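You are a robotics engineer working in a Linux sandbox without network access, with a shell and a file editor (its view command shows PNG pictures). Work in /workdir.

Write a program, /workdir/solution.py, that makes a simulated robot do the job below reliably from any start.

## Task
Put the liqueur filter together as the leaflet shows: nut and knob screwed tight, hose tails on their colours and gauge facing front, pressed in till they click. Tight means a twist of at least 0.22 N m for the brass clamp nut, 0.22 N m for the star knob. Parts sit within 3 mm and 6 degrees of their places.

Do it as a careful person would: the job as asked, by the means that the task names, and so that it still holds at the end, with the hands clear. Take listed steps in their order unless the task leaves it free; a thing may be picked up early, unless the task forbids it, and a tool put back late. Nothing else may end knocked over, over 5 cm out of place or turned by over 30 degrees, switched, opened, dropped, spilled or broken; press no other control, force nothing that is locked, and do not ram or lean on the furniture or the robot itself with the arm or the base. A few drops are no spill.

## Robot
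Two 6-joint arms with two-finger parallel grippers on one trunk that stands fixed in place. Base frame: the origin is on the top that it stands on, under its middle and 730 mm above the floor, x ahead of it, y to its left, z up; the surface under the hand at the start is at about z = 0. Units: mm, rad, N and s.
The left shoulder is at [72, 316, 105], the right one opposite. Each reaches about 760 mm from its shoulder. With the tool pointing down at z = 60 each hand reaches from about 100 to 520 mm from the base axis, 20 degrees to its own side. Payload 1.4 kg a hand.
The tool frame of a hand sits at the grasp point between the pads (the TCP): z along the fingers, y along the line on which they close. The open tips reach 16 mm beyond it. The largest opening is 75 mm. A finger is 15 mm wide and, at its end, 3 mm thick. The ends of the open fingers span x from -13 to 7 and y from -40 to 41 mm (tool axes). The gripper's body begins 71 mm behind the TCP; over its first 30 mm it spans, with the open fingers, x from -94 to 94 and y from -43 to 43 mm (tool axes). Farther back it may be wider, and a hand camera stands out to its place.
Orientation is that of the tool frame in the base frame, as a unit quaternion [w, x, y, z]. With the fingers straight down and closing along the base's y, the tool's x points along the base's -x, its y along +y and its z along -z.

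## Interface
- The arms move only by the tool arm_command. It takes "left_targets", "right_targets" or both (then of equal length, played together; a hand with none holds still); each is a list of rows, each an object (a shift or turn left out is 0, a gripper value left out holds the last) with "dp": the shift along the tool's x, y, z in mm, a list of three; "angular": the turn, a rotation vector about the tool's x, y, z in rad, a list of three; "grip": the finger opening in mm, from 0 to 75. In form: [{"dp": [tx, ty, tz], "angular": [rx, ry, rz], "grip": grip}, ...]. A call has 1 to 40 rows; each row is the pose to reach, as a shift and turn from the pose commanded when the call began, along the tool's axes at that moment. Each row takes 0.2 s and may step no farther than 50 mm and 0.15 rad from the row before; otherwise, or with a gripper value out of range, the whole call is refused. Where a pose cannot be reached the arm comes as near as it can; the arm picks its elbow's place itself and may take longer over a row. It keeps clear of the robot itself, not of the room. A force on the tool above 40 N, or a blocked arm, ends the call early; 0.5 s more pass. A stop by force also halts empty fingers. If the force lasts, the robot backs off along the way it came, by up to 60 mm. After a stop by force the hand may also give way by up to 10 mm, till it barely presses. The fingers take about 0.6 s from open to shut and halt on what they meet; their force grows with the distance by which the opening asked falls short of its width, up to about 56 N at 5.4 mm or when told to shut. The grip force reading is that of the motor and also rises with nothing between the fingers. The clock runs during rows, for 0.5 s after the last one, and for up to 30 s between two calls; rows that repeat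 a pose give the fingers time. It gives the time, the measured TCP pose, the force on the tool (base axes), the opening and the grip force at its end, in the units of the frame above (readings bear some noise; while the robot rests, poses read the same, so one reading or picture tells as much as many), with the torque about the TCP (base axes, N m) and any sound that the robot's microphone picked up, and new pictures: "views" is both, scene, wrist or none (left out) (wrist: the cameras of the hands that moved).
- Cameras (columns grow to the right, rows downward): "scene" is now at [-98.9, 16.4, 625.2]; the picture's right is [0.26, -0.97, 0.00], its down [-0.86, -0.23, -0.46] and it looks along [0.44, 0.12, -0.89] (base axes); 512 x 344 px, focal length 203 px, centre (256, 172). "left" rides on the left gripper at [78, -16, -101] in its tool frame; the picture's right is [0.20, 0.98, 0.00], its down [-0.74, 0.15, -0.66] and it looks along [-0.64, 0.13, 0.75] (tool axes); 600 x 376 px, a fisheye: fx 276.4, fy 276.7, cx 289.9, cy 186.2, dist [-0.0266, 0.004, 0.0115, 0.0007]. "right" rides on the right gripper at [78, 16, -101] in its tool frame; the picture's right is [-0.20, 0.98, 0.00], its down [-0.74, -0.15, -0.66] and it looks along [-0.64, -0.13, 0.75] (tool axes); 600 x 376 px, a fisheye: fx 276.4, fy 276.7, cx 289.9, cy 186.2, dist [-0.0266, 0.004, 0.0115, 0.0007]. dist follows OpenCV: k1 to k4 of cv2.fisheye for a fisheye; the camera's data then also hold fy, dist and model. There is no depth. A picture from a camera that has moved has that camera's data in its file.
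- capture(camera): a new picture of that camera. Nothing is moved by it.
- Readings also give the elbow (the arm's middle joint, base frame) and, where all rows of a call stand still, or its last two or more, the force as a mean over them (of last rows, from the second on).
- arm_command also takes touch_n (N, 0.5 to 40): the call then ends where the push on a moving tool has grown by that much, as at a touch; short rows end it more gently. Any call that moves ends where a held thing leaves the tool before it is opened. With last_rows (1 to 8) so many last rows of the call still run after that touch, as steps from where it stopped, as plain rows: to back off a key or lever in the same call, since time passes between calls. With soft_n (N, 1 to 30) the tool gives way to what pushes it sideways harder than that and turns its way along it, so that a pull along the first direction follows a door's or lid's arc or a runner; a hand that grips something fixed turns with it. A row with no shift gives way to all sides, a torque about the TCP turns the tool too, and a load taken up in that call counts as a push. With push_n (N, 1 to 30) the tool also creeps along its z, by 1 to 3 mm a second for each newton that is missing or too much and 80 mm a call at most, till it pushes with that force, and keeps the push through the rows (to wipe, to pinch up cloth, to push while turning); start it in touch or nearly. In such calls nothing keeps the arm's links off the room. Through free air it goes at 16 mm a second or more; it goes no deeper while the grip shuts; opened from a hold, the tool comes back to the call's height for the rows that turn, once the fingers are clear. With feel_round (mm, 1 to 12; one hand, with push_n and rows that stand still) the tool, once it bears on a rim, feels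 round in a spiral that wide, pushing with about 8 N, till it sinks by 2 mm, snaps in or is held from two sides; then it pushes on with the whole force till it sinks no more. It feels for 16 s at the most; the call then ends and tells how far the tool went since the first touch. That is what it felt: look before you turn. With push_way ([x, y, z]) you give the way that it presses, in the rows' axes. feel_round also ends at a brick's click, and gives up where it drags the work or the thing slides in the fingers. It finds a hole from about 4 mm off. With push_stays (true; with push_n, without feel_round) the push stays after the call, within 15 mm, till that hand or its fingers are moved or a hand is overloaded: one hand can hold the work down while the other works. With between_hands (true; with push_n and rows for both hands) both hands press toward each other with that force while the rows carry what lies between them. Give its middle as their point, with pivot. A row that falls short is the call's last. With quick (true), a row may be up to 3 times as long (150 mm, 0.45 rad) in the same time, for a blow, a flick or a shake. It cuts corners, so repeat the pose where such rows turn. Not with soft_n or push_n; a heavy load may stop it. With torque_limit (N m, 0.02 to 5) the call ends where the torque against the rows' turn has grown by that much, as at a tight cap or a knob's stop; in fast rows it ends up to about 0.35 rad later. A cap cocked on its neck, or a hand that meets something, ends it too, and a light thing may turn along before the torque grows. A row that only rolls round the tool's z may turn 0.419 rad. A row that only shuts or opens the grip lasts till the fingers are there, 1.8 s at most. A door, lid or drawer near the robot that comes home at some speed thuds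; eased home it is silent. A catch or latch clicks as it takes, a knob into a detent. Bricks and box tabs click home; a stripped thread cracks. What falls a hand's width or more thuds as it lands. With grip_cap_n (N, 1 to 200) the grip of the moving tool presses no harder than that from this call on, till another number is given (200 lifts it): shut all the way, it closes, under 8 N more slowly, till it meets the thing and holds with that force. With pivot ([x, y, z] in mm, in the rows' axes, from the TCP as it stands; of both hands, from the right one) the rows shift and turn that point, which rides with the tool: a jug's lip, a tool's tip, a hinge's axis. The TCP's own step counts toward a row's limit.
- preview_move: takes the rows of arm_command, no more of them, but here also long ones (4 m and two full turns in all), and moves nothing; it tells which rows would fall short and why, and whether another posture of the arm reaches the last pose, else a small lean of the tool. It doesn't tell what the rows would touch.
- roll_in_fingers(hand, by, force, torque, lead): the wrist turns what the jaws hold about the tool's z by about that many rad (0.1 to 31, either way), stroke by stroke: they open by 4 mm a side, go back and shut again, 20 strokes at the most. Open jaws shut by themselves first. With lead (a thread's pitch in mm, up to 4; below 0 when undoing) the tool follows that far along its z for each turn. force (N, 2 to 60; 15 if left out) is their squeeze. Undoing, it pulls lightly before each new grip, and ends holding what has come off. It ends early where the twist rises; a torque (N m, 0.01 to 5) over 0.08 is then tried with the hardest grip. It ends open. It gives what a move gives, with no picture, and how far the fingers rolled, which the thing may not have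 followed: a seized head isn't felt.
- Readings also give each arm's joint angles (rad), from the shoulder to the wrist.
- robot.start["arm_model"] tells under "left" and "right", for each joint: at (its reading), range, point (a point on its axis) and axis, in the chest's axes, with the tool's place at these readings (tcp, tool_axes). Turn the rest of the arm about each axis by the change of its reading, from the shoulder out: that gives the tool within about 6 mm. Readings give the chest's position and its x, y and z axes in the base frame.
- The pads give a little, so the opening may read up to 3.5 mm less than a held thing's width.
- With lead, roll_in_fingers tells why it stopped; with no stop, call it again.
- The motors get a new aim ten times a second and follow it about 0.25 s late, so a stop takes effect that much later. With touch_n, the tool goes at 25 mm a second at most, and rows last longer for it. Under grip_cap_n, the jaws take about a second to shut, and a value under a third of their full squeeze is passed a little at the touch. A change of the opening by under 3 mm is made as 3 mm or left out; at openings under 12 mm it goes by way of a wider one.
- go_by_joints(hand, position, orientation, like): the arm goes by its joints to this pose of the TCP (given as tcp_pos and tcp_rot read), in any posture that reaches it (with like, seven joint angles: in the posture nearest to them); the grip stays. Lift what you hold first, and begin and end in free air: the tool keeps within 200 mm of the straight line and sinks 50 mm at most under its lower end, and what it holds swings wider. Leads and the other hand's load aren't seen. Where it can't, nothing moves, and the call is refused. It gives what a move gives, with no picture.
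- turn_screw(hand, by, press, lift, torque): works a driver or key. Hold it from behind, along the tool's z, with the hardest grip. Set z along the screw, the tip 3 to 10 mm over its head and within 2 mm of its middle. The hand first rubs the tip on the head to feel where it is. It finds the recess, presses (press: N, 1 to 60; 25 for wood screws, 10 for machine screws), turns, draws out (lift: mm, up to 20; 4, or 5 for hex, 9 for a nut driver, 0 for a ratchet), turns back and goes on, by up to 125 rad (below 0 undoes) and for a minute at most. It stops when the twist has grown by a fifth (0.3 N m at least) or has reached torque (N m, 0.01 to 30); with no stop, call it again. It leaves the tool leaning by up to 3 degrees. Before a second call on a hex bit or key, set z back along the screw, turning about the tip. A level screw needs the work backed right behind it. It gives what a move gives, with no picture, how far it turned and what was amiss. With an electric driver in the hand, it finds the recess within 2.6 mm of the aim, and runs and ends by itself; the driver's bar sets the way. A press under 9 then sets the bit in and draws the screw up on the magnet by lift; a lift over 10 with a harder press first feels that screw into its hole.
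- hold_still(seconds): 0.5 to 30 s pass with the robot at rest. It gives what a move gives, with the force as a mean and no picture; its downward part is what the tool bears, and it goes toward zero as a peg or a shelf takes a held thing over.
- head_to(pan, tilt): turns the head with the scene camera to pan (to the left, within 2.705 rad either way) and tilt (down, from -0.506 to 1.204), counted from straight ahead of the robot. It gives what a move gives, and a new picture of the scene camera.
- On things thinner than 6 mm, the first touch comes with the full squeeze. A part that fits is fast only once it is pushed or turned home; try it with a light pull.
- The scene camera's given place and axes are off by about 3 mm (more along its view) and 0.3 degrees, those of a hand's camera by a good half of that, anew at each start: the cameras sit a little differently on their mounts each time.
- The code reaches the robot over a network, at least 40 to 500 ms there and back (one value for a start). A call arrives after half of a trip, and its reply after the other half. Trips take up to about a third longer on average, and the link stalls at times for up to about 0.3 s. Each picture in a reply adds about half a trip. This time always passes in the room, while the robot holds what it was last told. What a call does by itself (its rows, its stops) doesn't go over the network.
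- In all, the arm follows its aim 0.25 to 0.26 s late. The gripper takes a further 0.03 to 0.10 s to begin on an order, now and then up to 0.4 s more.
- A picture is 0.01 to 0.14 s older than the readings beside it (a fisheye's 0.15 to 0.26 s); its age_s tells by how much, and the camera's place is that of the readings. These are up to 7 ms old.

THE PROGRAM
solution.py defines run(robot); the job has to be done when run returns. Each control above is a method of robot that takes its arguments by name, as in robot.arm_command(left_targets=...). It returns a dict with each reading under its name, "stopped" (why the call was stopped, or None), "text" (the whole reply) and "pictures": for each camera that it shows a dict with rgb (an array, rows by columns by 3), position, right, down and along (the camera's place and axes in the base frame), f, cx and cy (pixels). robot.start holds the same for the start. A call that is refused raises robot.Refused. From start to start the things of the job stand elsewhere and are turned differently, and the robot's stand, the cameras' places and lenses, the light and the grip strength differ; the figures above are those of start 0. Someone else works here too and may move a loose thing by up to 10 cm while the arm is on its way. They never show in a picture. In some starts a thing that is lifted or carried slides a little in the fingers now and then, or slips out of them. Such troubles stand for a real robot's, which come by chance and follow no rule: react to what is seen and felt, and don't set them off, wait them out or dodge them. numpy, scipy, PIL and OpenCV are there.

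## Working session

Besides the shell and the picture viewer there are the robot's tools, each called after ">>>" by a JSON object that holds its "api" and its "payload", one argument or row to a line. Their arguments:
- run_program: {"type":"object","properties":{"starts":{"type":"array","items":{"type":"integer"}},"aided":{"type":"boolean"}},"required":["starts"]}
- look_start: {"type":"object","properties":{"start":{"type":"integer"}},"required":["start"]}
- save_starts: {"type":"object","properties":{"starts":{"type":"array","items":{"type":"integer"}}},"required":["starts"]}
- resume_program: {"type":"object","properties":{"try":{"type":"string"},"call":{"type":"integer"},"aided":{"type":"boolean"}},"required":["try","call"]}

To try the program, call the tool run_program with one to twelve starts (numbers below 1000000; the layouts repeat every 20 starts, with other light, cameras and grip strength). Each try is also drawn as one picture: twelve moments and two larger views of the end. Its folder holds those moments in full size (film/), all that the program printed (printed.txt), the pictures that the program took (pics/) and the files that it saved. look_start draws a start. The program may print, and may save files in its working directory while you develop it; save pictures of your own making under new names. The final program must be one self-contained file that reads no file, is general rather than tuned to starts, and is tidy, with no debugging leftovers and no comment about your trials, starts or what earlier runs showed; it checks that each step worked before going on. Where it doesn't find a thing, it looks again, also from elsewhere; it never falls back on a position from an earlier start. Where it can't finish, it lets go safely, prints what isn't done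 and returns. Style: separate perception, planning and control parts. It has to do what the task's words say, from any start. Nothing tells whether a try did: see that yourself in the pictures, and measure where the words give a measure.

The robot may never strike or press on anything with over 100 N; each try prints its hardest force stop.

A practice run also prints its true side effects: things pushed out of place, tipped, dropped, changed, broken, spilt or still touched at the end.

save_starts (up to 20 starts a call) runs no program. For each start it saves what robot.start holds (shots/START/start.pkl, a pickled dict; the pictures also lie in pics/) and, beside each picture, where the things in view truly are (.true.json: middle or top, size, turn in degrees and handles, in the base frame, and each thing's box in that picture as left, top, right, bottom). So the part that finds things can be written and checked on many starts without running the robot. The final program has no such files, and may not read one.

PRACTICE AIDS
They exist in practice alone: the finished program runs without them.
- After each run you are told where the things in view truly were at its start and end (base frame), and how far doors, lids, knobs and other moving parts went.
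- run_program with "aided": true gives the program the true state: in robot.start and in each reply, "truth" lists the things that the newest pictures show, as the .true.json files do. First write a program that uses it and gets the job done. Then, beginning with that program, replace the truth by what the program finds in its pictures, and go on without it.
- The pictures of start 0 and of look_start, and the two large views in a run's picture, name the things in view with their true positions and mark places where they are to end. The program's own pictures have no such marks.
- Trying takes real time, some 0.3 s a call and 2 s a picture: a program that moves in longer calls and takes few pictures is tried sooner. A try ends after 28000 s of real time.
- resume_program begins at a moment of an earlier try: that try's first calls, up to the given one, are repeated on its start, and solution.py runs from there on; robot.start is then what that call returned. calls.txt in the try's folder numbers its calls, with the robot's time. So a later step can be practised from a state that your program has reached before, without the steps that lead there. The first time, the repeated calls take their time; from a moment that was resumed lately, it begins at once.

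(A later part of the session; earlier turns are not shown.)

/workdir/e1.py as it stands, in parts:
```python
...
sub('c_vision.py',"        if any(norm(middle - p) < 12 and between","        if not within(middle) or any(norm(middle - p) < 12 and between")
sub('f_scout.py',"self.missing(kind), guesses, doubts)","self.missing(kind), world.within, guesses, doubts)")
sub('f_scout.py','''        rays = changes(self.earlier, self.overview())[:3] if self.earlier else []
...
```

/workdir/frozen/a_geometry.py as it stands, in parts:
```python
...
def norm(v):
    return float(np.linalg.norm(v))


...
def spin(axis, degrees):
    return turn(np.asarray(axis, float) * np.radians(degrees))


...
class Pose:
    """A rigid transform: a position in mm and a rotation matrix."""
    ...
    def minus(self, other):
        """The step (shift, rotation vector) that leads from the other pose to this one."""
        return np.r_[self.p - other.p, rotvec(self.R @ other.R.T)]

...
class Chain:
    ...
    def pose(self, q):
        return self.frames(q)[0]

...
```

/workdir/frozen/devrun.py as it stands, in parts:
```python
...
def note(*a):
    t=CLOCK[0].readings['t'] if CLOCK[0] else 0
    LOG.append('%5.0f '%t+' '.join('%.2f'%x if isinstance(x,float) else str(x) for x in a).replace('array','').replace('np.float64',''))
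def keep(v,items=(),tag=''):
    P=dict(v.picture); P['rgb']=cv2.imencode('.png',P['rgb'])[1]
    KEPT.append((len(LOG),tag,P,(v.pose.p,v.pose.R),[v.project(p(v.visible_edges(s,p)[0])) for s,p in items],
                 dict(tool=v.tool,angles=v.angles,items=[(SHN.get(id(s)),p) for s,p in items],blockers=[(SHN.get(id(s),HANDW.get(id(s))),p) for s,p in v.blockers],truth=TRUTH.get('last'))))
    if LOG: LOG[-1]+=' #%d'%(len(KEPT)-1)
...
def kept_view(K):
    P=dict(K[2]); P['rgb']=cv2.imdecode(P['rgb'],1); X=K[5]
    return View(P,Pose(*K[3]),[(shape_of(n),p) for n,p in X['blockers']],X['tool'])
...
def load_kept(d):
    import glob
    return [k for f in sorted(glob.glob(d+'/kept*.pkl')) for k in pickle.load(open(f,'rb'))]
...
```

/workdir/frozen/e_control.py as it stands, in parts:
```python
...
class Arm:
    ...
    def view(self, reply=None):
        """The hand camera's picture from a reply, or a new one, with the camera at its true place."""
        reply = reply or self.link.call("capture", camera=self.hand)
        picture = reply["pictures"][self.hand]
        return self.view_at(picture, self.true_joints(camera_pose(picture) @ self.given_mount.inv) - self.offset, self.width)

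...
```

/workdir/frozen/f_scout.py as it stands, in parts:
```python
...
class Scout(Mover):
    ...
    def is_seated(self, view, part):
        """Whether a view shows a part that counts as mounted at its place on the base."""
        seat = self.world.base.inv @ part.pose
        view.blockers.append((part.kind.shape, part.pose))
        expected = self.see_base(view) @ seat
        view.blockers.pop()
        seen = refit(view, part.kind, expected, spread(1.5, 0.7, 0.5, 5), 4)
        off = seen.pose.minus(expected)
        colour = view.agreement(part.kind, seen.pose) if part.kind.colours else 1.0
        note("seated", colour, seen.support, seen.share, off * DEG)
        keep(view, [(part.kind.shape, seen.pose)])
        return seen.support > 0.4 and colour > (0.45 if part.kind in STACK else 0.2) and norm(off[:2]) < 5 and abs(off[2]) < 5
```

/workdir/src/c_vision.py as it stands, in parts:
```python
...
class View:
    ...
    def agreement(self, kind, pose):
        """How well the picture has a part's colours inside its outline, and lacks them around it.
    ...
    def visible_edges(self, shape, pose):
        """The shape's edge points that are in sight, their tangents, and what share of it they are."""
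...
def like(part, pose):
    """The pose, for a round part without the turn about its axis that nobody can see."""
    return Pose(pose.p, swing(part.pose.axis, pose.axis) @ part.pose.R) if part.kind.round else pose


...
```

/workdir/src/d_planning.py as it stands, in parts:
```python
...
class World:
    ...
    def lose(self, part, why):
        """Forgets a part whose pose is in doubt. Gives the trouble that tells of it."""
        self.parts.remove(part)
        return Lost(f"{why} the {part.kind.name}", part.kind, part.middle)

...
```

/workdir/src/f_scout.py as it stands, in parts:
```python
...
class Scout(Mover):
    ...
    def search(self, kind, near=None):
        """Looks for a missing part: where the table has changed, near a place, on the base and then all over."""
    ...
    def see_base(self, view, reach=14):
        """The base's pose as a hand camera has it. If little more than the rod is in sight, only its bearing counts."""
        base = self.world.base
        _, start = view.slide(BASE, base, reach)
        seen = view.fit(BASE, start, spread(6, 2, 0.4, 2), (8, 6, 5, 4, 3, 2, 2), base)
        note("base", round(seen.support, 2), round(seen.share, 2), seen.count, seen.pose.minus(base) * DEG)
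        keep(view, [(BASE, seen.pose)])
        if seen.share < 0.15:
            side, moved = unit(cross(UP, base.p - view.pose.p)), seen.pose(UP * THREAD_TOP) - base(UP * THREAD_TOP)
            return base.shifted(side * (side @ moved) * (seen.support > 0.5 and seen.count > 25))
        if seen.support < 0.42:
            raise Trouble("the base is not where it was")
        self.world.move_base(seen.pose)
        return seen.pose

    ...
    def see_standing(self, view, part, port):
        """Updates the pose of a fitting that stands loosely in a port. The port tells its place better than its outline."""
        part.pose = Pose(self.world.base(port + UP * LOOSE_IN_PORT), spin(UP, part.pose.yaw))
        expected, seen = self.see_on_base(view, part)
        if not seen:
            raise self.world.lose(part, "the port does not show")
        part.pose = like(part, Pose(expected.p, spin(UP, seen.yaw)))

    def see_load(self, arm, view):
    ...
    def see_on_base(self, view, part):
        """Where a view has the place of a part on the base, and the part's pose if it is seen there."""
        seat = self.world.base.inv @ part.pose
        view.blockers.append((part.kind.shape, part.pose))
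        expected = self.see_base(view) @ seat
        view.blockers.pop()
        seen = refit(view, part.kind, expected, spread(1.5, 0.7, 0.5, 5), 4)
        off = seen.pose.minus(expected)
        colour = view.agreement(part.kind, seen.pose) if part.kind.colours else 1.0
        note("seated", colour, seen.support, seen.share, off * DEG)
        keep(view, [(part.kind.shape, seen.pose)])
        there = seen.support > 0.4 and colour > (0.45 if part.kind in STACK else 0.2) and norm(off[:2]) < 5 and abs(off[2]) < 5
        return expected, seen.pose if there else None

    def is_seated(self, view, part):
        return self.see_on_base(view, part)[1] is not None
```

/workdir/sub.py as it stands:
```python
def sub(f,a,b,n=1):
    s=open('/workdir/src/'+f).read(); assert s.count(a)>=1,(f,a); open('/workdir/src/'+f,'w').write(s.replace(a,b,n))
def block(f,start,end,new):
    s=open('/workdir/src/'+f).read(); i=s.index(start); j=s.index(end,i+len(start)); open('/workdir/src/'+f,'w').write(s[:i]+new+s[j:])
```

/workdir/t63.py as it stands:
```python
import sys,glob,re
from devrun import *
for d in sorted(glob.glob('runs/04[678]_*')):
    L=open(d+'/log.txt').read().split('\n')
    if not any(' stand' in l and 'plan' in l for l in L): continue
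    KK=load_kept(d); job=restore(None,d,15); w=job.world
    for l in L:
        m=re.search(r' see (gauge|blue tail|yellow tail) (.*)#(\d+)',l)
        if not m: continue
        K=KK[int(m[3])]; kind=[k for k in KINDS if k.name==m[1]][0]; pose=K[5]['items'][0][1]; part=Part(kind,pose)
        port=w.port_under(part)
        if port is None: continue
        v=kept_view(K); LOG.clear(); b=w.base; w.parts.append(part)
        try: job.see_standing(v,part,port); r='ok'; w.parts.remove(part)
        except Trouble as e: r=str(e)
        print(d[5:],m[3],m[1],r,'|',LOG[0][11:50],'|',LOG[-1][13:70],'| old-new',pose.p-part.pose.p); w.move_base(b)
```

```bash
cd /workdir && sed -n '/^class View/,/^def offsets_around/p' src/c_vision.py | sed -n '1,215p'
```

```text
class View:
    """A picture, the place of its camera and the known things that may hide others in it.

    A hand camera's view also has the tool's pose, and the arm with its joint angles as they read.
    """

    FISHEYE_RADIUS = 292

    def __init__(self, picture, pose, blockers=(), tool=None, arm=None, angles=None):
        self.picture, self.rgb, self.pose = picture, picture["rgb"], pose
        self.blockers, self.tool, self.arm, self.angles = list(blockers), tool, arm, angles
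        self.focal = vec(picture["f"], picture.get("fy", picture["f"]))
        self.centre = vec(picture["cx"], picture["cy"])
        self.lens, self.seen_cells, self.outlines = picture.get("dist"), {}, []

    def _stretch(self, angle):
        return np.polyval([*self.lens[::-1], 1], angle ** 2)

    def project(self, points):
        c = (points - self.pose.p) @ self.pose.R
        if self.lens is None:
            return c[..., :2] / np.maximum(c[..., 2:], 1e-3) * self.focal + self.centre
        radius = np.hypot(c[..., 0], c[..., 1]) + 1e-9
        angle = np.minimum(np.arctan2(radius, c[..., 2]), 1.6)
        return c[..., :2] * (angle * self._stretch(angle) / radius)[..., None] * self.focal + self.centre

    def rays(self, pixels):
        xy = (pixels - self.centre) / self.focal
        depth = np.ones(xy.shape[:-1])
        if self.lens is not None:
            angle = radius = np.linalg.norm(xy, axis=-1) + 1e-9
            for _ in range(5):
                angle = radius / self._stretch(angle)
            depth = radius / np.tan(angle)
        return unit(np.concatenate([xy, depth[..., None]], axis=-1)) @ self.pose.R.T

    def framed(self, pixels):
        inside = (pixels > 3).all(-1) & (pixels < vec(*self.rgb.shape[1::-1]) - 4).all(-1)
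        if self.lens is not None:
            inside &= np.linalg.norm(pixels - self.centre, axis=-1) < self.FISHEYE_RADIUS
        return inside

    def hidden_by(self, shape, pose):
        """Counts a thing, once, among the blockers. Gives the view."""
        self.blockers = [blocker for blocker in self.blockers if blocker[0] is not shape] + [(shape, pose)]
        return self

    def free_range(self, rays, grow=1.5):
        """How far rays go before they meet one of the blockers."""
        ranges = np.full(len(rays), 1e5)
        for shape, at in self.blockers:
            middle, radius = at(shape.ball[0]) - self.pose.p, shape.ball[1] + grow
            near = middle @ middle - np.maximum(rays @ middle, 0) ** 2 < radius ** 2
            if near.any():
                ranges[near] = np.minimum(ranges[near], shape.entry(at.inv(self.pose.p), rays[near] @ at.R, grow))
        return ranges

    def shows(self, points):
        shown = self.framed(self.project(points))
        rays = points[shown] - self.pose.p
        shown[shown] = self.free_range(unit(rays)) > np.linalg.norm(rays, axis=1)
        return shown

    def at_height(self, ray, z):
        return self.pose.p + ray * (z - self.pose.p[2]) / min(ray[2], -1e-3)

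    @cached_property
    def colours(self):
        """For each named colour how much every pixel has it, with the grey table as the white point."""
        rgb = cv2.GaussianBlur(self.rgb, (0, 0), 0.6).astype(np.float32)
        points = table_grid(0, 16).reshape(-1, 3)
        points = points[(points[:, 0] > 60) & (points[:, 0] < 450) & (np.abs(points[:, 1]) < 480)]
        columns, rows = self.project(points[self.shows(points)]).round().astype(int).T
        samples = rgb[rows, columns] if len(rows) > 120 else rgb[8:150:6, 80:-80:6].reshape(-1, 3)
        greys = samples[(samples.min(1) > 0.72 * samples.max(1)) & (samples.max(1) > 70)]
        grey = np.median(greys, axis=0) if len(greys) > 20 else np.full(3, 160, np.float32)
        grey = np.clip(grey, 0.9 * grey.mean(), 1.1 * grey.mean())
        hue, strength, value = cv2.split(cv2.cvtColor(rgb / grey, cv2.COLOR_RGB2HSV))

        def over(x, level, width):
            return np.clip((x - level) / width + 0.5, 0, 1)

        def hued(middle, half, least):
            near = 1 - over(np.abs(wrap(hue - middle)), half, 5)
            return near * over(strength, least, 0.12) * over(value, 0.15, 0.1)

        pale = 1 - over(strength, 0.22, 0.1)
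        white = min(1.13, 235 / float(grey.max()))
        return {"red": hued(3, 17, 0.48), "teal": hued(178, 24, 0.28), "blue": hued(222, 16, 0.42),
                "gold": hued(40, 13, 0.58), "yellow": hued(53, 10, 0.5), "green": hued(108, 30, 0.35),
                "wood": hued(33, 9, 0.24) * (1 - over(strength, 0.6, 0.1)),
                "white": pale * over(value, white, 0.16), "light": pale * over(value, 0.62, 0.15),
                "dark": (1 - over(strength, 0.38, 0.1)) * (1 - over(value, 0.6, 0.16))}

    def from_above(self, image, z, cell):
        """An image laid out on the table's grid as if all of it were at height z."""
        pixels = self.project(table_grid(z, cell)).astype(np.float32)
        return cv2.remap(image, pixels[..., 0], pixels[..., 1], cv2.INTER_LINEAR)

    def sees(self, z=SPOT_HEIGHT):
        """Which cells of the table's grid are in sight at a height."""
        if z not in self.seen_cells:
            points = table_grid(z, CELL)
            shown = np.linalg.norm(points - self.pose.p, axis=-1) < (1100 if self.lens is None else 520)
            shown[shown] = self.shows(points[shown])
            self.seen_cells[z] = shown.astype(np.float32)
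        return self.seen_cells[z]

    def agreement(self, kind, pose):
        """How well the picture has a part's colours inside its outline, and lacks them around it.

        No part is green, so green close by tells of a print, like that on the tea towel.
        """
        pixels = self.project(pose(kind.shape.hull))
        low, high = pixels.min(0) - 5, pixels.max(0) + 5
        pixels = low + np.mgrid[0:1:22j, 0:1:22j].reshape(2, -1).T * (high - low)
        pixels = pixels[self.framed(pixels)].round()
        if len(pixels) < 20:
            return 0.0
        rays, (columns, rows) = self.rays(pixels), pixels.astype(int).T
        solids = kind.shape.solids
        ranges = np.array([s.entry(pose.inv(self.pose.p), rays @ pose.R) for s in solids])
        met, first = np.isfinite(ranges.min(0)), ranges.argmin(0)
        clear = self.free_range(rays) > np.where(met, ranges.min(0), norm(pose.p - self.pose.p))
        scores, weights = [], []
        for i, solid in enumerate(solids):
            own = met & clear & (first == i)
            if solid.colour and own.any():
                scores.append(self.colours[solid.colour][rows[own], columns[own]].mean())
                weights.append(min(own.sum(), 25))
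        around = ~met & clear
        if not scores:
            return 0.0
        spill = self.colours[kind.colours[0]][rows[around], columns[around]].mean() if around.any() else 0
        printed = self.colours["green"][rows, columns].mean()
        return float(np.average(scores, weights=weights) - 0.5 * spill - 3 * printed)

    @cached_property
    def gradients(self):
        smooth = cv2.GaussianBlur(self.rgb.astype(np.float32), (0, 0), 0.7)
        return cv2.Sobel(smooth, -1, 1, 0, scale=1 / 8), cv2.Sobel(smooth, -1, 0, 1, scale=1 / 8)

    def visible_edges(self, shape, pose):
        """The shape's edge points that are in sight, their tangents, and what share of it they are."""
        eye = pose.inv(self.pose.p)
        points, tangents = shape.edges(eye)
        if shape.solids:
            facing = shape.entry(eye, unit(points - eye), -0.25) > np.linalg.norm(points - eye, axis=1) - 1.2
            points, tangents = points[facing], tangents[facing]
        shown = self.shows(pose(points))
        return points[shown], tangents[shown], shown.sum() / max(len(shown), 1)

    def outline(self, pose, points, tangents):
        pixels = self.project(pose(points))
        along = unit(self.project(pose(points + 0.3 * tangents)) - pixels)
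        return pixels, np.c_[-along[:, 1], along[:, 0]]

    def contrast(self, pixels, normals):
        """The strength of edges across the given normals, for a row of pixels per normal."""
        pixels = pixels.astype(np.float32)
        gx, gy = (cv2.remap(g, pixels[..., 0], pixels[..., 1], cv2.INTER_LINEAR) for g in self.gradients)
        nx, ny = normals.astype(np.float32).T[:, :, None, None]
        across, along = gx * nx + gy * ny, gy * nx - gx * ny
        return np.maximum(np.linalg.norm(across, axis=-1) - 0.7 * np.linalg.norm(along, axis=-1), 0)

    def slide(self, shape, pose, reach, step=2, most=160):
        """Moves a pose across the picture to where its edges fit best. Gives the score and the pose."""
        points, tangents, _ = self.visible_edges(shape, pose)
        if len(points) < 8:
            return 0.0, pose
        some = slice(None, None, len(points) // most + 1)
        pixels, normals = self.outline(pose, points[some], tangents[some])
        shifts = np.mgrid[-reach:reach + 1:step, -reach:reach + 1:step].reshape(2, -1).T
        strength = self.contrast(pixels[:, None] + shifts, normals)
        scores = (strength / (strength + 6)).mean(0)
        middle = pixels.mean(0)
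        start, end = self.rays(middle), self.rays(middle + shifts[scores.argmax()])
        distance = norm(pose(points).mean(0) - self.pose.p)
        if reach > 12:
            return scores.max(), pose.turned(swing(start, end), self.pose.p)
        return scores.max(), pose.shifted((end - start) * distance)

    def match(self, pose, points, tangents, span):
        """For each edge point the likeliest edge in the picture within a span, with a weight."""
        pixels, normals = self.outline(pose, points, tangents)
        offsets = np.arange(-span - 0.5, span + 0.6, 0.5)
        strength = self.contrast(pixels[:, None] + offsets[:, None] * normals[:, None], normals)
        strength = cv2.GaussianBlur(strength, (3, 1), 0)
        inner = strength[:, 1:-1]
        peaks = (inner >= strength[:, :-2]) & (inner > strength[:, 2:])
        scores = peaks * inner / (inner + 10) * np.exp(-0.5 * (offsets[1:-1] / (0.6 * span)) ** 2)
        best, rows = scores.argmax(1) + 1, np.arange(len(points))
        a, b, c = (strength[rows, best + i] for i in (-1, 0, 1))
        offset = offsets[best] + 0.25 * np.clip((a - c) / np.minimum(a - 2 * b + c, -1e-6), -1, 1)
        return pixels + offset[:, None] * normals, normals, (scores.max(1) > 0) * b * b / (b * b + 12)

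    def fit(self, shape, pose, sigma, spans=(5, 4, 3, 2, 2), prior=None, axes=np.eye(3)):
        """Fits a pose to the picture's edges, searching fewer pixels around them in each round.

        Sigma tells how far the pose may be from the prior one, along and about some axes.
        """
        prior, nudges = prior or pose, vec(0.1, 0.1, 0.1, 1e-3, 1e-3, 1e-3)
        root = np.kron(np.eye(2), axes) / sigma
        certainty = root @ root.T
        for span in spans:
            points, tangents, share = self.visible_edges(shape, pose)
            if len(points) < 8:
                return Sighting(pose)
            targets, normals, weights = self.match(pose, points, tangents, span)

            def misses(trial):
                return ((self.project(trial(points)) - targets) * normals).sum(1)

            errors = misses(pose)
            slopes = np.stack([misses(pose.stepped(n)) - errors for n in np.diag(nudges)], 1) / nudges
```

```bash
cd /workdir && python3 show.py 048s287:198-200+048s286:190+048s283:187+047s264:272 3 420
```

```text
(no output)
```

View /workdir/v/a.png

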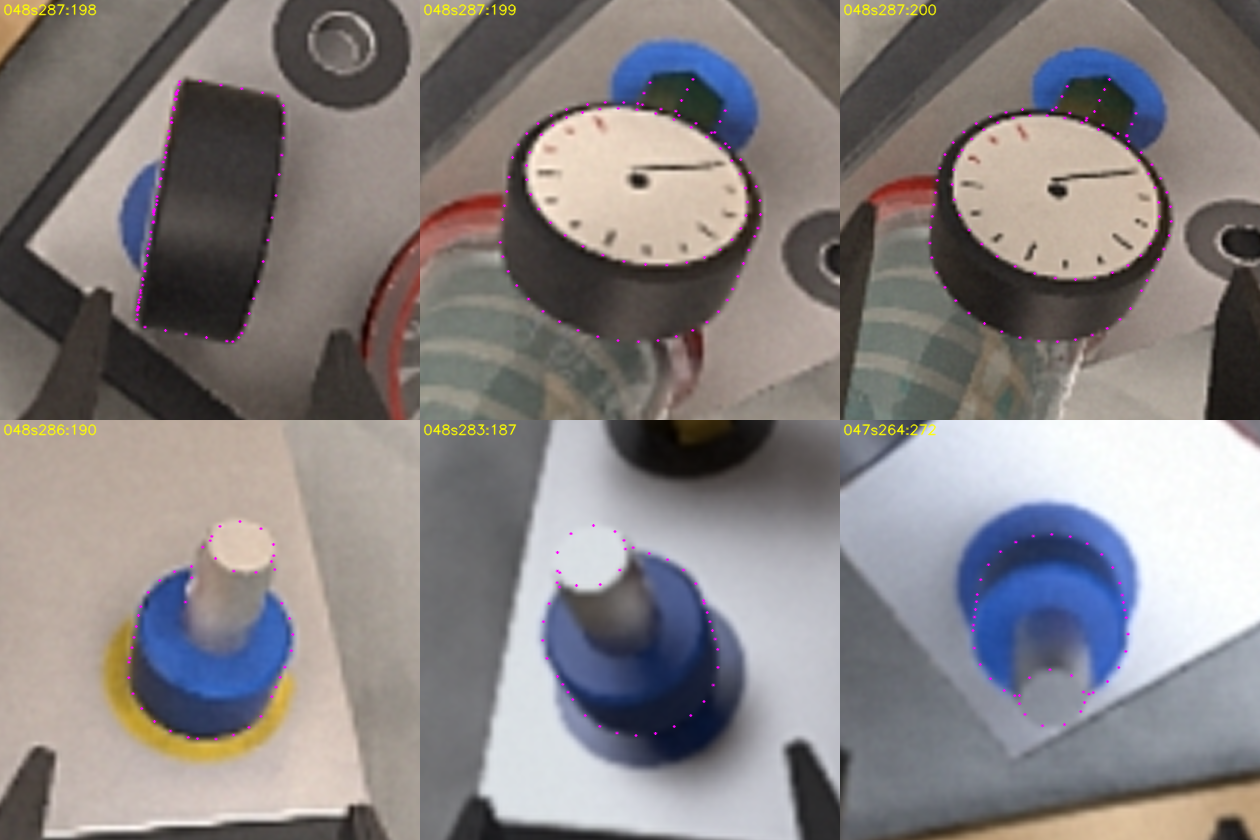

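```bash
cd /workdir && sed -i 's/v=kept_view(K); LOG.clear()/v=kept_view(K); bb=[x for x in v.blockers if x[0] is BASE]; v.blockers=[x for x in v.blockers if x[0] is not BASE]; bb and w.move_base(bb[0][1]); LOG.clear()/' t63.py && python3 t63.py 2>&1 | sed 's/_start/s/; s/  */ /g' | cut -c1-170 | tail -42
```

```text
046s244 845 blue tail ok | 0.73 0.43 359 [ 4.9 -0.6 1.1 0. -0. | 0.85 0.64 1.00 [-0.2 -0.6 0.5 0.2 0.1 0. ] #3 | old-new [-0.2 -0.1 1.8]
046s244 846 blue tail ok | 0.96 0.26 195 [ 1.8 -2.6 0.2 -0.9 -0.2 | 0.87 0.69 1.00 [-0.1 0.5 0.5 -0.1 0.2 -0.4] #5 | old-new [ 0.2 -0.5 4.6]
046s244 847 blue tail ok | 0.88 0.27 199 [ 2.7 -1.5 0.5 -0.4 0.1 | 0.83 0.57 1.00 [-0.1 1. 0.7 -0.6 -0.1 0.1] #7 | old-new [ 1.8 -5.6 7.7]
046s244 852 blue tail ok | 0.78 0.36 289 [ 2.6 -0.2 -0.3 -0.3 0.1 | 0.89 0.73 1.00 [ 1. -1.9 1.7 0.4 0.4 -0.3] #9 | old-new [ 0.7 -1. 2.4]
046s244 853 blue tail ok | 0.76 0.34 269 [ 2.4 -0.7 0.5 -0.4 0.1 | 0.86 0.65 1.00 [ 0.8 -1.7 2.1 0.3 0.4 -0.3] #11 | old-new [ 0.6 -1. 2.6]
046s244 886 yellow tail the port does not show the yellow tail | 0.55 0.40 300 [-5.5 -0.3 1.2 -0.2 -0.3 | 0.77 0.31 1.00 [ 0.7 -0.3 -3.8 0.1 0.2 -0. ] #13 | old-new [ 6.9
046s244 905 yellow tail ok | 0.63 0.34 265 [ 1.7 3. -0.1 0.5 -0.1 | 0.81 0.52 1.00 [-0.8 -1.7 -3.3 -0. -0.1 -0. ] #15 | old-new [-0.7 -1.8 -3.4]
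047s264 272 blue tail ok | 0.94 0.14 107 [-0.3 -1.8 1.5 0. 0.5 | 0.87 0.73 1.00 [ 0.7 0.9 0.6 -0.6 -0.1 -0. ] #17 | old-new [0.5 0.4 2.3]
047s264 273 blue tail ok | 0.96 0.12 88 [ 0.5 -1. 1.3 0.2 0.3 | 0.86 0.71 1.00 [ 1.1 1.1 1. -0.7 -0.1 -0. ] #19 | old-new [0.9 0.4 2.5]
047s264 304 yellow tail ok | 0.66 0.47 355 [-2. 0.1 3.4 1. 0.8 | 0.83 0.73 1.00 [ 2.2 1.9 2.9 -0.3 -0.2 0.1] #21 | old-new [2.7 2.3 2.9]
047s264 305 yellow tail ok | 0.81 0.17 138 [ 0.3 -3.7 3.1 -0.1 0.2 | 0.90 0.84 1.00 [-0. 0.5 -0.5 -1. 0.3 0.3] #23 | old-new [-0.5 -0.5 -3.2]
047s264 306 yellow tail ok | 0.79 0.15 123 [ 0.4 -3.5 3.5 0.1 0.1 | 0.88 0.76 1.00 [-0.2 0.3 -0.2 -0.8 0.2 0.2] #25 | old-new [-0.3 0.1 -0.9]
047s265 166 gauge ok | 0.87 0.40 334 [-1. 0.8 3. 0.4 1.1 | 0.72 0.86 1.00 [-0.6 -0.2 -3.8 -0.1 0.5 -0.2] #27 | old-new [-0.7 0.2 -5.7]
047s265 167 gauge ok | 0.87 0.48 430 [3.8 1. 1.5 0.5 0.7 0.2] | 0.75 0.75 1.00 [-0.2 -0.3 -2.7 0.2 0.6 -0.5] #29 | old-new [-0.6 1.2 -6.2]
047s265 168 gauge ok | 0.83 0.44 389 [4.2 0.7 2. 0.6 0.8 0.1] | 0.66 0.80 1.00 [-0.7 0.4 -4.4 0. -0.1 -0. ] #31 | old-new [-0.7 0.7 -5.3]
047s265 192 blue tail ok | 0.84 0.37 310 [-0.1 -0.3 2.4 0.5 0.7 | 0.91 0.84 1.00 [-0.7 0.2 1.1 -0. -0.1 -0.2] #33 | old-new [ 0.1 -0.1 2.5]
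047s265 193 blue tail ok | 0.83 0.15 112 [2.1 1.3 1. 0.3 0.5 0.1] | 0.84 0.63 1.00 [-0.1 -0.7 0.5 0.4 0.1 -0.3] #35 | old-new [-0.1 -0.1 3.4]
047s265 194 blue tail ok | 0.97 0.14 104 [2.1 1.9 1.3 1. 0.1 0.4] | 0.85 0.65 1.00 [ 2.1 0.7 0.8 0.9 0.3 -0. ] #37 | old-new [2. 1.3 2.8]
047s273 183 blue tail ok | 0.61 0.46 350 [-0.9 0.4 1.2 0.5 0.6 | 0.85 0.58 1.00 [ 0.5 -0.6 -3.8 0. -0.1 -0. ] #39 | old-new [ 2.5 -1. -4.1]
047s273 184 blue tail ok | 0.90 0.21 173 [-0.7 -3.4 1.4 0.1 0.1 | 0.79 0.77 1.00 [-0.2 -0.4 -1. -0. -0. 0.1] #41 | old-new [ 3. 0.1 -7.3]
047s273 185 blue tail ok | 0.94 0.19 149 [-0.2 -2.5 1.7 0. -0.3 | 0.78 0.83 1.00 [-0.1 -0.6 -1.7 0.2 0.2 0.2] #43 | old-new [ 2.4 0. -5.4]
047s279 190 gauge ok | 0.81 0.39 318 [-0.2 -1.2 1.9 -0.8 1. | 0.80 0.82 1.00 [-0.4 -0.8 -2.3 -0.2 0.2 0.1] #45 | old-new [-0.3 -1.2 -3.7]
047s279 191 gauge ok | 0.84 0.45 399 [ 4.7 0.3 2.8 -0.3 0. | 0.86 0.70 1.00 [-0.2 -0.2 -1.5 -1.1 0.3 -0.5] #47 | old-new [ 1.4 -1.4 -7.4]
047s279 192 gauge ok | 0.75 0.41 365 [ 4. 0.2 2.4 -0.5 -0.1 | 0.64 0.67 1.00 [ 0. -0.6 -2.5 -0.8 0.2 -0.6] #49 | old-new [ 0.9 -1.3 -5.1]
047s279 227 blue tail ok | 0.66 0.36 239 [-0.8 -1.3 0.7 -1. 0.1 | 0.92 0.45 0.90 [ 1.9 0.7 2.5 -0.4 0. -0. ] #51 | old-new [-2. 0.3 2.6]
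047s279 233 blue tail ok | 0.79 0.40 354 [ 6.4 -4. 0.9 -1. 0.1 | 0.77 0.71 1.00 [ 2.4 1.5 1.3 -0.8 0.2 -0.1] #53 | old-new [1.6 1.5 2.1]
047s279 234 blue tail ok | 0.82 0.38 333 [ 6.5 -3.3 0.8 -0.9 0.2 | 0.79 0.65 1.00 [ 2. 1.4 1.6 -0.7 0.2 -0.1] #55 | old-new [1.4 1.5 2.1]
048s280 337 gauge ok | 0.81 0.27 226 [-0.3 -0.6 0.3 0.3 -0.4 | 0.84 0.76 0.91 [-0.1 -0.1 -1.1 -1.4 0.3 -0.8] #57 | old-new [ 0.7 -1.2 -8.7]
048s280 338 gauge ok | 0.81 0.19 152 [ 1.5 -1.5 1. -0.1 -0.1 | 0.74 0.68 1.00 [ 0.4 0.2 -3.3 1. -0. -0.1] #59 | old-new [ 1.6 2. -7.4]
048s280 339 gauge ok | 0.76 0.16 133 [ 1.6 -1. 0.4 -0. -0. | 0.73 0.78 1.00 [ 0.8 0.9 -4.7 0.2 -0.3 0. ] #61 | old-new [ 0.8 1.3 -5.3]
048s283 187 blue tail ok | 0.81 0.38 315 [-1.8 -0.4 0.3 0.1 0.6 | 0.62 0.83 1.00 [-0.8 0.3 0.3 0.3 0. -0.4] #63 | old-new [-0.7 0.2 0.2]
048s283 188 blue tail ok | 0.85 0.14 114 [ 3.1 -5.1 1.8 -0.5 -0.2 | 0.90 0.43 1.00 [ 0.9 2.3 0. 0. 0.8 -0. ] #65 | old-new [1.2 3.7 2.6]
048s283 189 blue tail the port does not show the blue tail | 0.80 0.11 88 [ 2.9 -5.1 1.7 -0.7 -0.5 | 0.88 0.39 1.00 [ 1.4 2.9 -0.2 -0.1 -0.2 0. ] #67 | old-new [ 2.7 -0.8
048s286 165 gauge ok | 0.76 0.39 336 [-0.1 0. 3.8 0.4 0.1 | 0.90 0.71 1.00 [ 1.9 -0.7 -2.4 -0.8 -1.8 -0.3] #69 | old-new [ 2.4 2.7 -6.1]
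048s286 166 gauge ok | 0.87 0.37 323 [ 1.8 -2.9 -1. -0.1 0.3 | 0.91 0.83 1.00 [-0. -0.2 -3.1 -0. -0.2 0.1] #71 | old-new [ 0.7 -0.5 -3.7]
048s286 167 gauge ok | 0.82 0.35 298 [ 1.6 -3. -0.6 -0.3 0.4 | 0.89 0.86 1.00 [ 0.3 -0.4 -3.3 -0.1 -0.5 -0. ] #73 | old-new [ 0.6 -0.3 -3.5]
048s286 190 blue tail ok | 0.86 0.38 314 [-0.1 -0.5 1.1 -0.3 0.5 | 0.79 0.95 1.00 [-0.5 0.8 -1.7 -0.1 0.1 0.1] #75 | old-new [-0.6 -0.9 -4.6]
048s286 191 blue tail ok | 0.88 0.18 144 [ 1.6 1.3 1. 0. 0.2 | 0.73 0.90 1.00 [-0.2 0.4 -1.2 -0.2 0.1 0.2] #77 | old-new [-1.5 -1.6 -6.4]
048s286 192 blue tail ok | 0.85 0.17 139 [ 1.6 1.1 0.7 -0.1 0.4 | 0.78 0.89 1.00 [-0.3 0.3 -1.7 -0.2 0.2 0.2] #79 | old-new [-1.3 -1.3 -5.1]
048s287 198 gauge ok | 0.94 0.28 212 [-1.1 -0.2 2.8 0. 0.5 | 0.84 0.91 1.00 [ 0.4 -0.9 -2. -0.7 -0.4 0.1] #81 | old-new [ 1.1 -0.2 -6.2]
048s287 199 gauge ok | 0.88 0.49 431 [-2.5 -2. 0.2 -0.4 1. | 0.72 0.78 1.00 [ 0.4 -0.8 -3.9 -0.6 -0.2 0.2] #83 | old-new [ 1.3 -1.5 -5.4]
048s287 200 gauge ok | 0.87 0.45 394 [-1.6 -1.9 1.5 -0.1 0.6 | 0.67 0.84 1.00 [ 0.6 -1.1 -4.4 -0.5 0. 0. ] #85 | old-new [ 1.1 -1.2 -4.8]
```

```bash
cd /workdir && for f in runs/04[678]*/log.txt; do awk '/STEP/{s=$3} $2=="base" && $4<0.17 {print s,$3,$4,$5}' $f; done | awk '{k=$1" "int($4/20)*20; n[k]++; s[k]+=$2} END{for(k in n) printf "%s n=%d sup=%.2f\n",k,n[k],s[k]/n[k]}' | sort -n -k1 -k2
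```

```text
2 80 n=1 sup=0.68
2 100 n=2 sup=0.71
2 120 n=2 sup=0.76
8 80 n=1 sup=0.58
8 100 n=1 sup=0.57
9 60 n=1 sup=0.51
9 80 n=2 sup=0.57
9 100 n=3 sup=0.50
9 120 n=13 sup=0.51
9 140 n=2 sup=0.44
12 0 n=6 sup=0.00
12 20 n=1 sup=0.42
12 40 n=10 sup=0.57
12 60 n=7 sup=0.61
12 80 n=6 sup=0.57
12 100 n=9 sup=0.62
12 120 n=17 sup=0.66
13 60 n=13 sup=0.91
13 80 n=6 sup=0.90
13 100 n=1 sup=0.86
14 60 n=1 sup=0.95
14 100 n=3 sup=0.94
14 120 n=1 sup=0.97
15 60 n=2 sup=0.78
15 80 n=137 sup=0.81
15 100 n=69 sup=0.83
15 120 n=1 sup=0.95
16 60 n=11 sup=0.95
16 80 n=33 sup=0.83
16 100 n=93 sup=0.80
16 120 n=1 sup=0.94
17 60 n=4 sup=0.96
17 80 n=6 sup=0.95
17 100 n=5 sup=0.92
17 120 n=3 sup=0.79
```

```bash
cd /workdir && cat > t64.py <<'E'
import sys,glob,re
from devrun import *
for d in sorted(glob.glob('runs/04[78]_*')):
    L=open(d+'/log.txt').read().split('\n'); KK=None; step=0; out=[]
    for l in L:
        if 'STEP' in l: step=int(l.split()[2])
        m=re.search(r' base ([\d.]+) ([\d.]+) (\d+) \[(.*)\] #(\d+)',l)
        if not m or step not in(12,13,14) or float(m[2])>=.15: continue
        KK=KK or load_kept(d); K=KK[int(m[5])]; v=kept_view(K); P=v.visible_edges(BASE,K[5]['items'][0][1])[0]
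        out.append('%d:%s/%s/%d(%s)'%(step,m[1],m[3],(np.hypot(P[:,0],P[:,1])>10).sum(),','.join(m[4].split()[:2])))
    if out: print(d[5:],' '.join(out))
E
python3 t64.py
```

```text
047_start260 12:0.00/0/0(0.,0.) 12:0.49/60/4(3.3,2.6) 12:0.53/54/0(2.1,0.5) 12:0.32/105/46(6.3,10.8) 12:0.42/80/26(5.3,8.6) 12:0.30/105/49(-1.4,14.9) 12:0.70/79/55(1.1,2.7)
047_start265 12:0.90/78/56(-2.2,-2.) 14:0.95/73/73(0.5,2.4)
047_start276 12:0.87/113/77(3.2,1.5) 12:0.76/114/60(0.1,-0.5) 12:0.72/110/58(0.2,0.6) 12:0.72/120/68(-0.,0.2) 12:0.69/122/68(-0.4,-0.1) 12:0.87/110/88(-1.9,-1.9) 13:0.84/81/61(2.1,0.4) 13:0.95/65/60(-2.4,-0.6) 13:0.94/71/60(0.5,0.1)
047_start279 12:0.00/0/0(0.,0.) 12:0.51/73/19(4.8,3.8) 12:0.48/71/17(4.4,3.6) 12:0.56/121/68(5.1,4.9) 12:0.60/117/63(4.9,4.) 12:0.59/113/57(3.1,4.4) 12:0.71/121/99(2.1,3.2) 13:0.85/78/58(0.5,-4.9) 13:0.96/74/66(-1.9,-0.7) 13:0.95/74/65(0.1,0.6) 14:0.97/119/119(0.7,1.8)
048_start280 12:0.00/0/0(0.,0.) 12:0.59/55/1(2.3,4.6) 12:0.65/54/0(3.,4.) 12:0.66/54/0(-0.4,1.7) 12:0.67/53/0(0.8,-0.4) 12:0.56/52/0(0.5,2.) 12:0.53/52/0(-0.3,0.7) 12:0.46/52/0(-1.2,1.8) 12:0.55/52/0(-0.5,1.2) 12:0.48/50/0(-1.,0.1) 12:0.42/33/0(-0.,-7.4)
048_start283 12:0.00/0/0(-4.2,1.7) 12:0.55/93/39(3.,4.7) 12:0.49/96/42(3.5,4.8) 12:0.71/126/102(-0.8,0.2) 13:0.86/100/78(0.8,-5.2) 13:0.94/84/79(0.1,-0.5) 13:0.92/88/78(0.1,0.7) 13:0.91/87/80(-0.1,-0.1) 14:0.94/113/113(-0.9,0.)
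048_start286 12:0.00/0/0(0.,0.) 12:0.49/80/26(1.4,2.3) 12:0.42/69/15(1.7,3.7) 12:0.58/115/61(-2.1,0.7) 12:0.73/126/106(0.,0.2) 13:0.86/74/54(-2.3,-5.4) 13:0.95/73/65(-0.5,-0.1) 13:0.95/73/64(0.4,0.1)
048_start287 13:0.90/89/67(0.5,-3.) 13:0.85/74/68(-0.3,0.7) 13:0.92/81/68(-0.5,0.5) 13:0.86/76/66(0.5,-0.5) 13:0.93/77/72(0.2,1.1)
```

```bash
cd /workdir && cat > e2.py <<'E'
from sub import *
sub('f_scout.py','''        if seen.share < 0.15:
            side,''','''        off_rod = (np.linalg.norm(view.visible_edges(BASE, seen.pose)[0][:, :2], axis=1) > 10).sum()
        if seen.share < 0.15 and (seen.support < 0.65 or off_rod < 25):
            side,''')
sub('f_scout.py','''        expected, seen = self.see_on_base(view, part)
        if not seen:
            raise self.world.lose(part, "the port does not show")
        part.pose = like(part, Pose(expected.p, spin(UP, seen.yaw)))
''','''        expected, seen, colour = self.see_on_base(view, part)
        if seen.support < 0.4 and colour < 0.6:
            raise self.world.lose(part, "the port does not show")
        part.pose = like(part, Pose(expected.p, spin(UP, seen.pose.yaw)))
''')
sub('f_scout.py','''"""Where a view has the place of a part on the base, and the part's pose if it is seen there."""''','''"""A part's place on the base as a view has it, the part's sighting there and how well its colours agree."""''')
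block('f_scout.py','''        off = seen.pose.minus(expected)
        colour = view.agreement(part.kind''','''return self.see_on_base(view, part)[1] is not None''','''        colour = view.agreement(part.kind, seen.pose) if part.kind.colours else 1.0
        note("seated", colour, seen.support, seen.share, seen.pose.minus(expected) * DEG)
        keep(view, [(part.kind.shape, seen.pose)])
        return expected, seen, colour

    def is_seated(self, view, part):
        """Whether a view shows a part that counts as mounted at its place."""
        expected, seen, colour = self.see_on_base(view, part)
        off = seen.pose.p - expected.p
        ''')
sub('f_scout.py','return self.see_on_base(view, part)[1] is not None','return seen.support > 0.4 and colour > (0.45 if part.kind in STACK else 0.2) and norm(off[:2]) < 5 and abs(off[2]) < 5')
E
python3 e2.py; python3 t63.py | grep -vc " ok "; tail -22 src/f_scout.py; ./stub.sh "skip=range(2,15)"
```

```text
0
            note("neck", neck.support, neck.share, neck.pose(seat.p) - base(seat.p))
            keep(view, [(NECK, neck.pose)])
            base = neck.pose if neck.support > 0.45 else base
        return base @ seat

    def see_on_base(self, view, part):
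        """A part's place on the base as a view has it, the part's sighting there and how well its colours agree."""
        seat = self.world.base.inv @ part.pose
        view.blockers.append((part.kind.shape, part.pose))
        expected = self.see_base(view) @ seat
        view.blockers.pop()
        seen = refit(view, part.kind, expected, spread(1.5, 0.7, 0.5, 5), 4)
        colour = view.agreement(part.kind, seen.pose) if part.kind.colours else 1.0
        note("seated", colour, seen.support, seen.share, seen.pose.minus(expected) * DEG)
        keep(view, [(part.kind.shape, seen.pose)])
        return expected, seen, colour

    def is_seated(self, view, part):
        """Whether a view shows a part that counts as mounted at its place."""
        expected, seen, colour = self.see_on_base(view, part)
        off = seen.pose.p - expected.p
        return seen.support > 0.4 and colour > (0.45 if part.kind in STACK else 0.2) and norm(off[:2]) < 5 and abs(off[2]) < 5
import sys; sys.path.insert(0,"/workdir/frozen")
import devrun
def run(robot): devrun.main(robot, skip=range(2,15))
```

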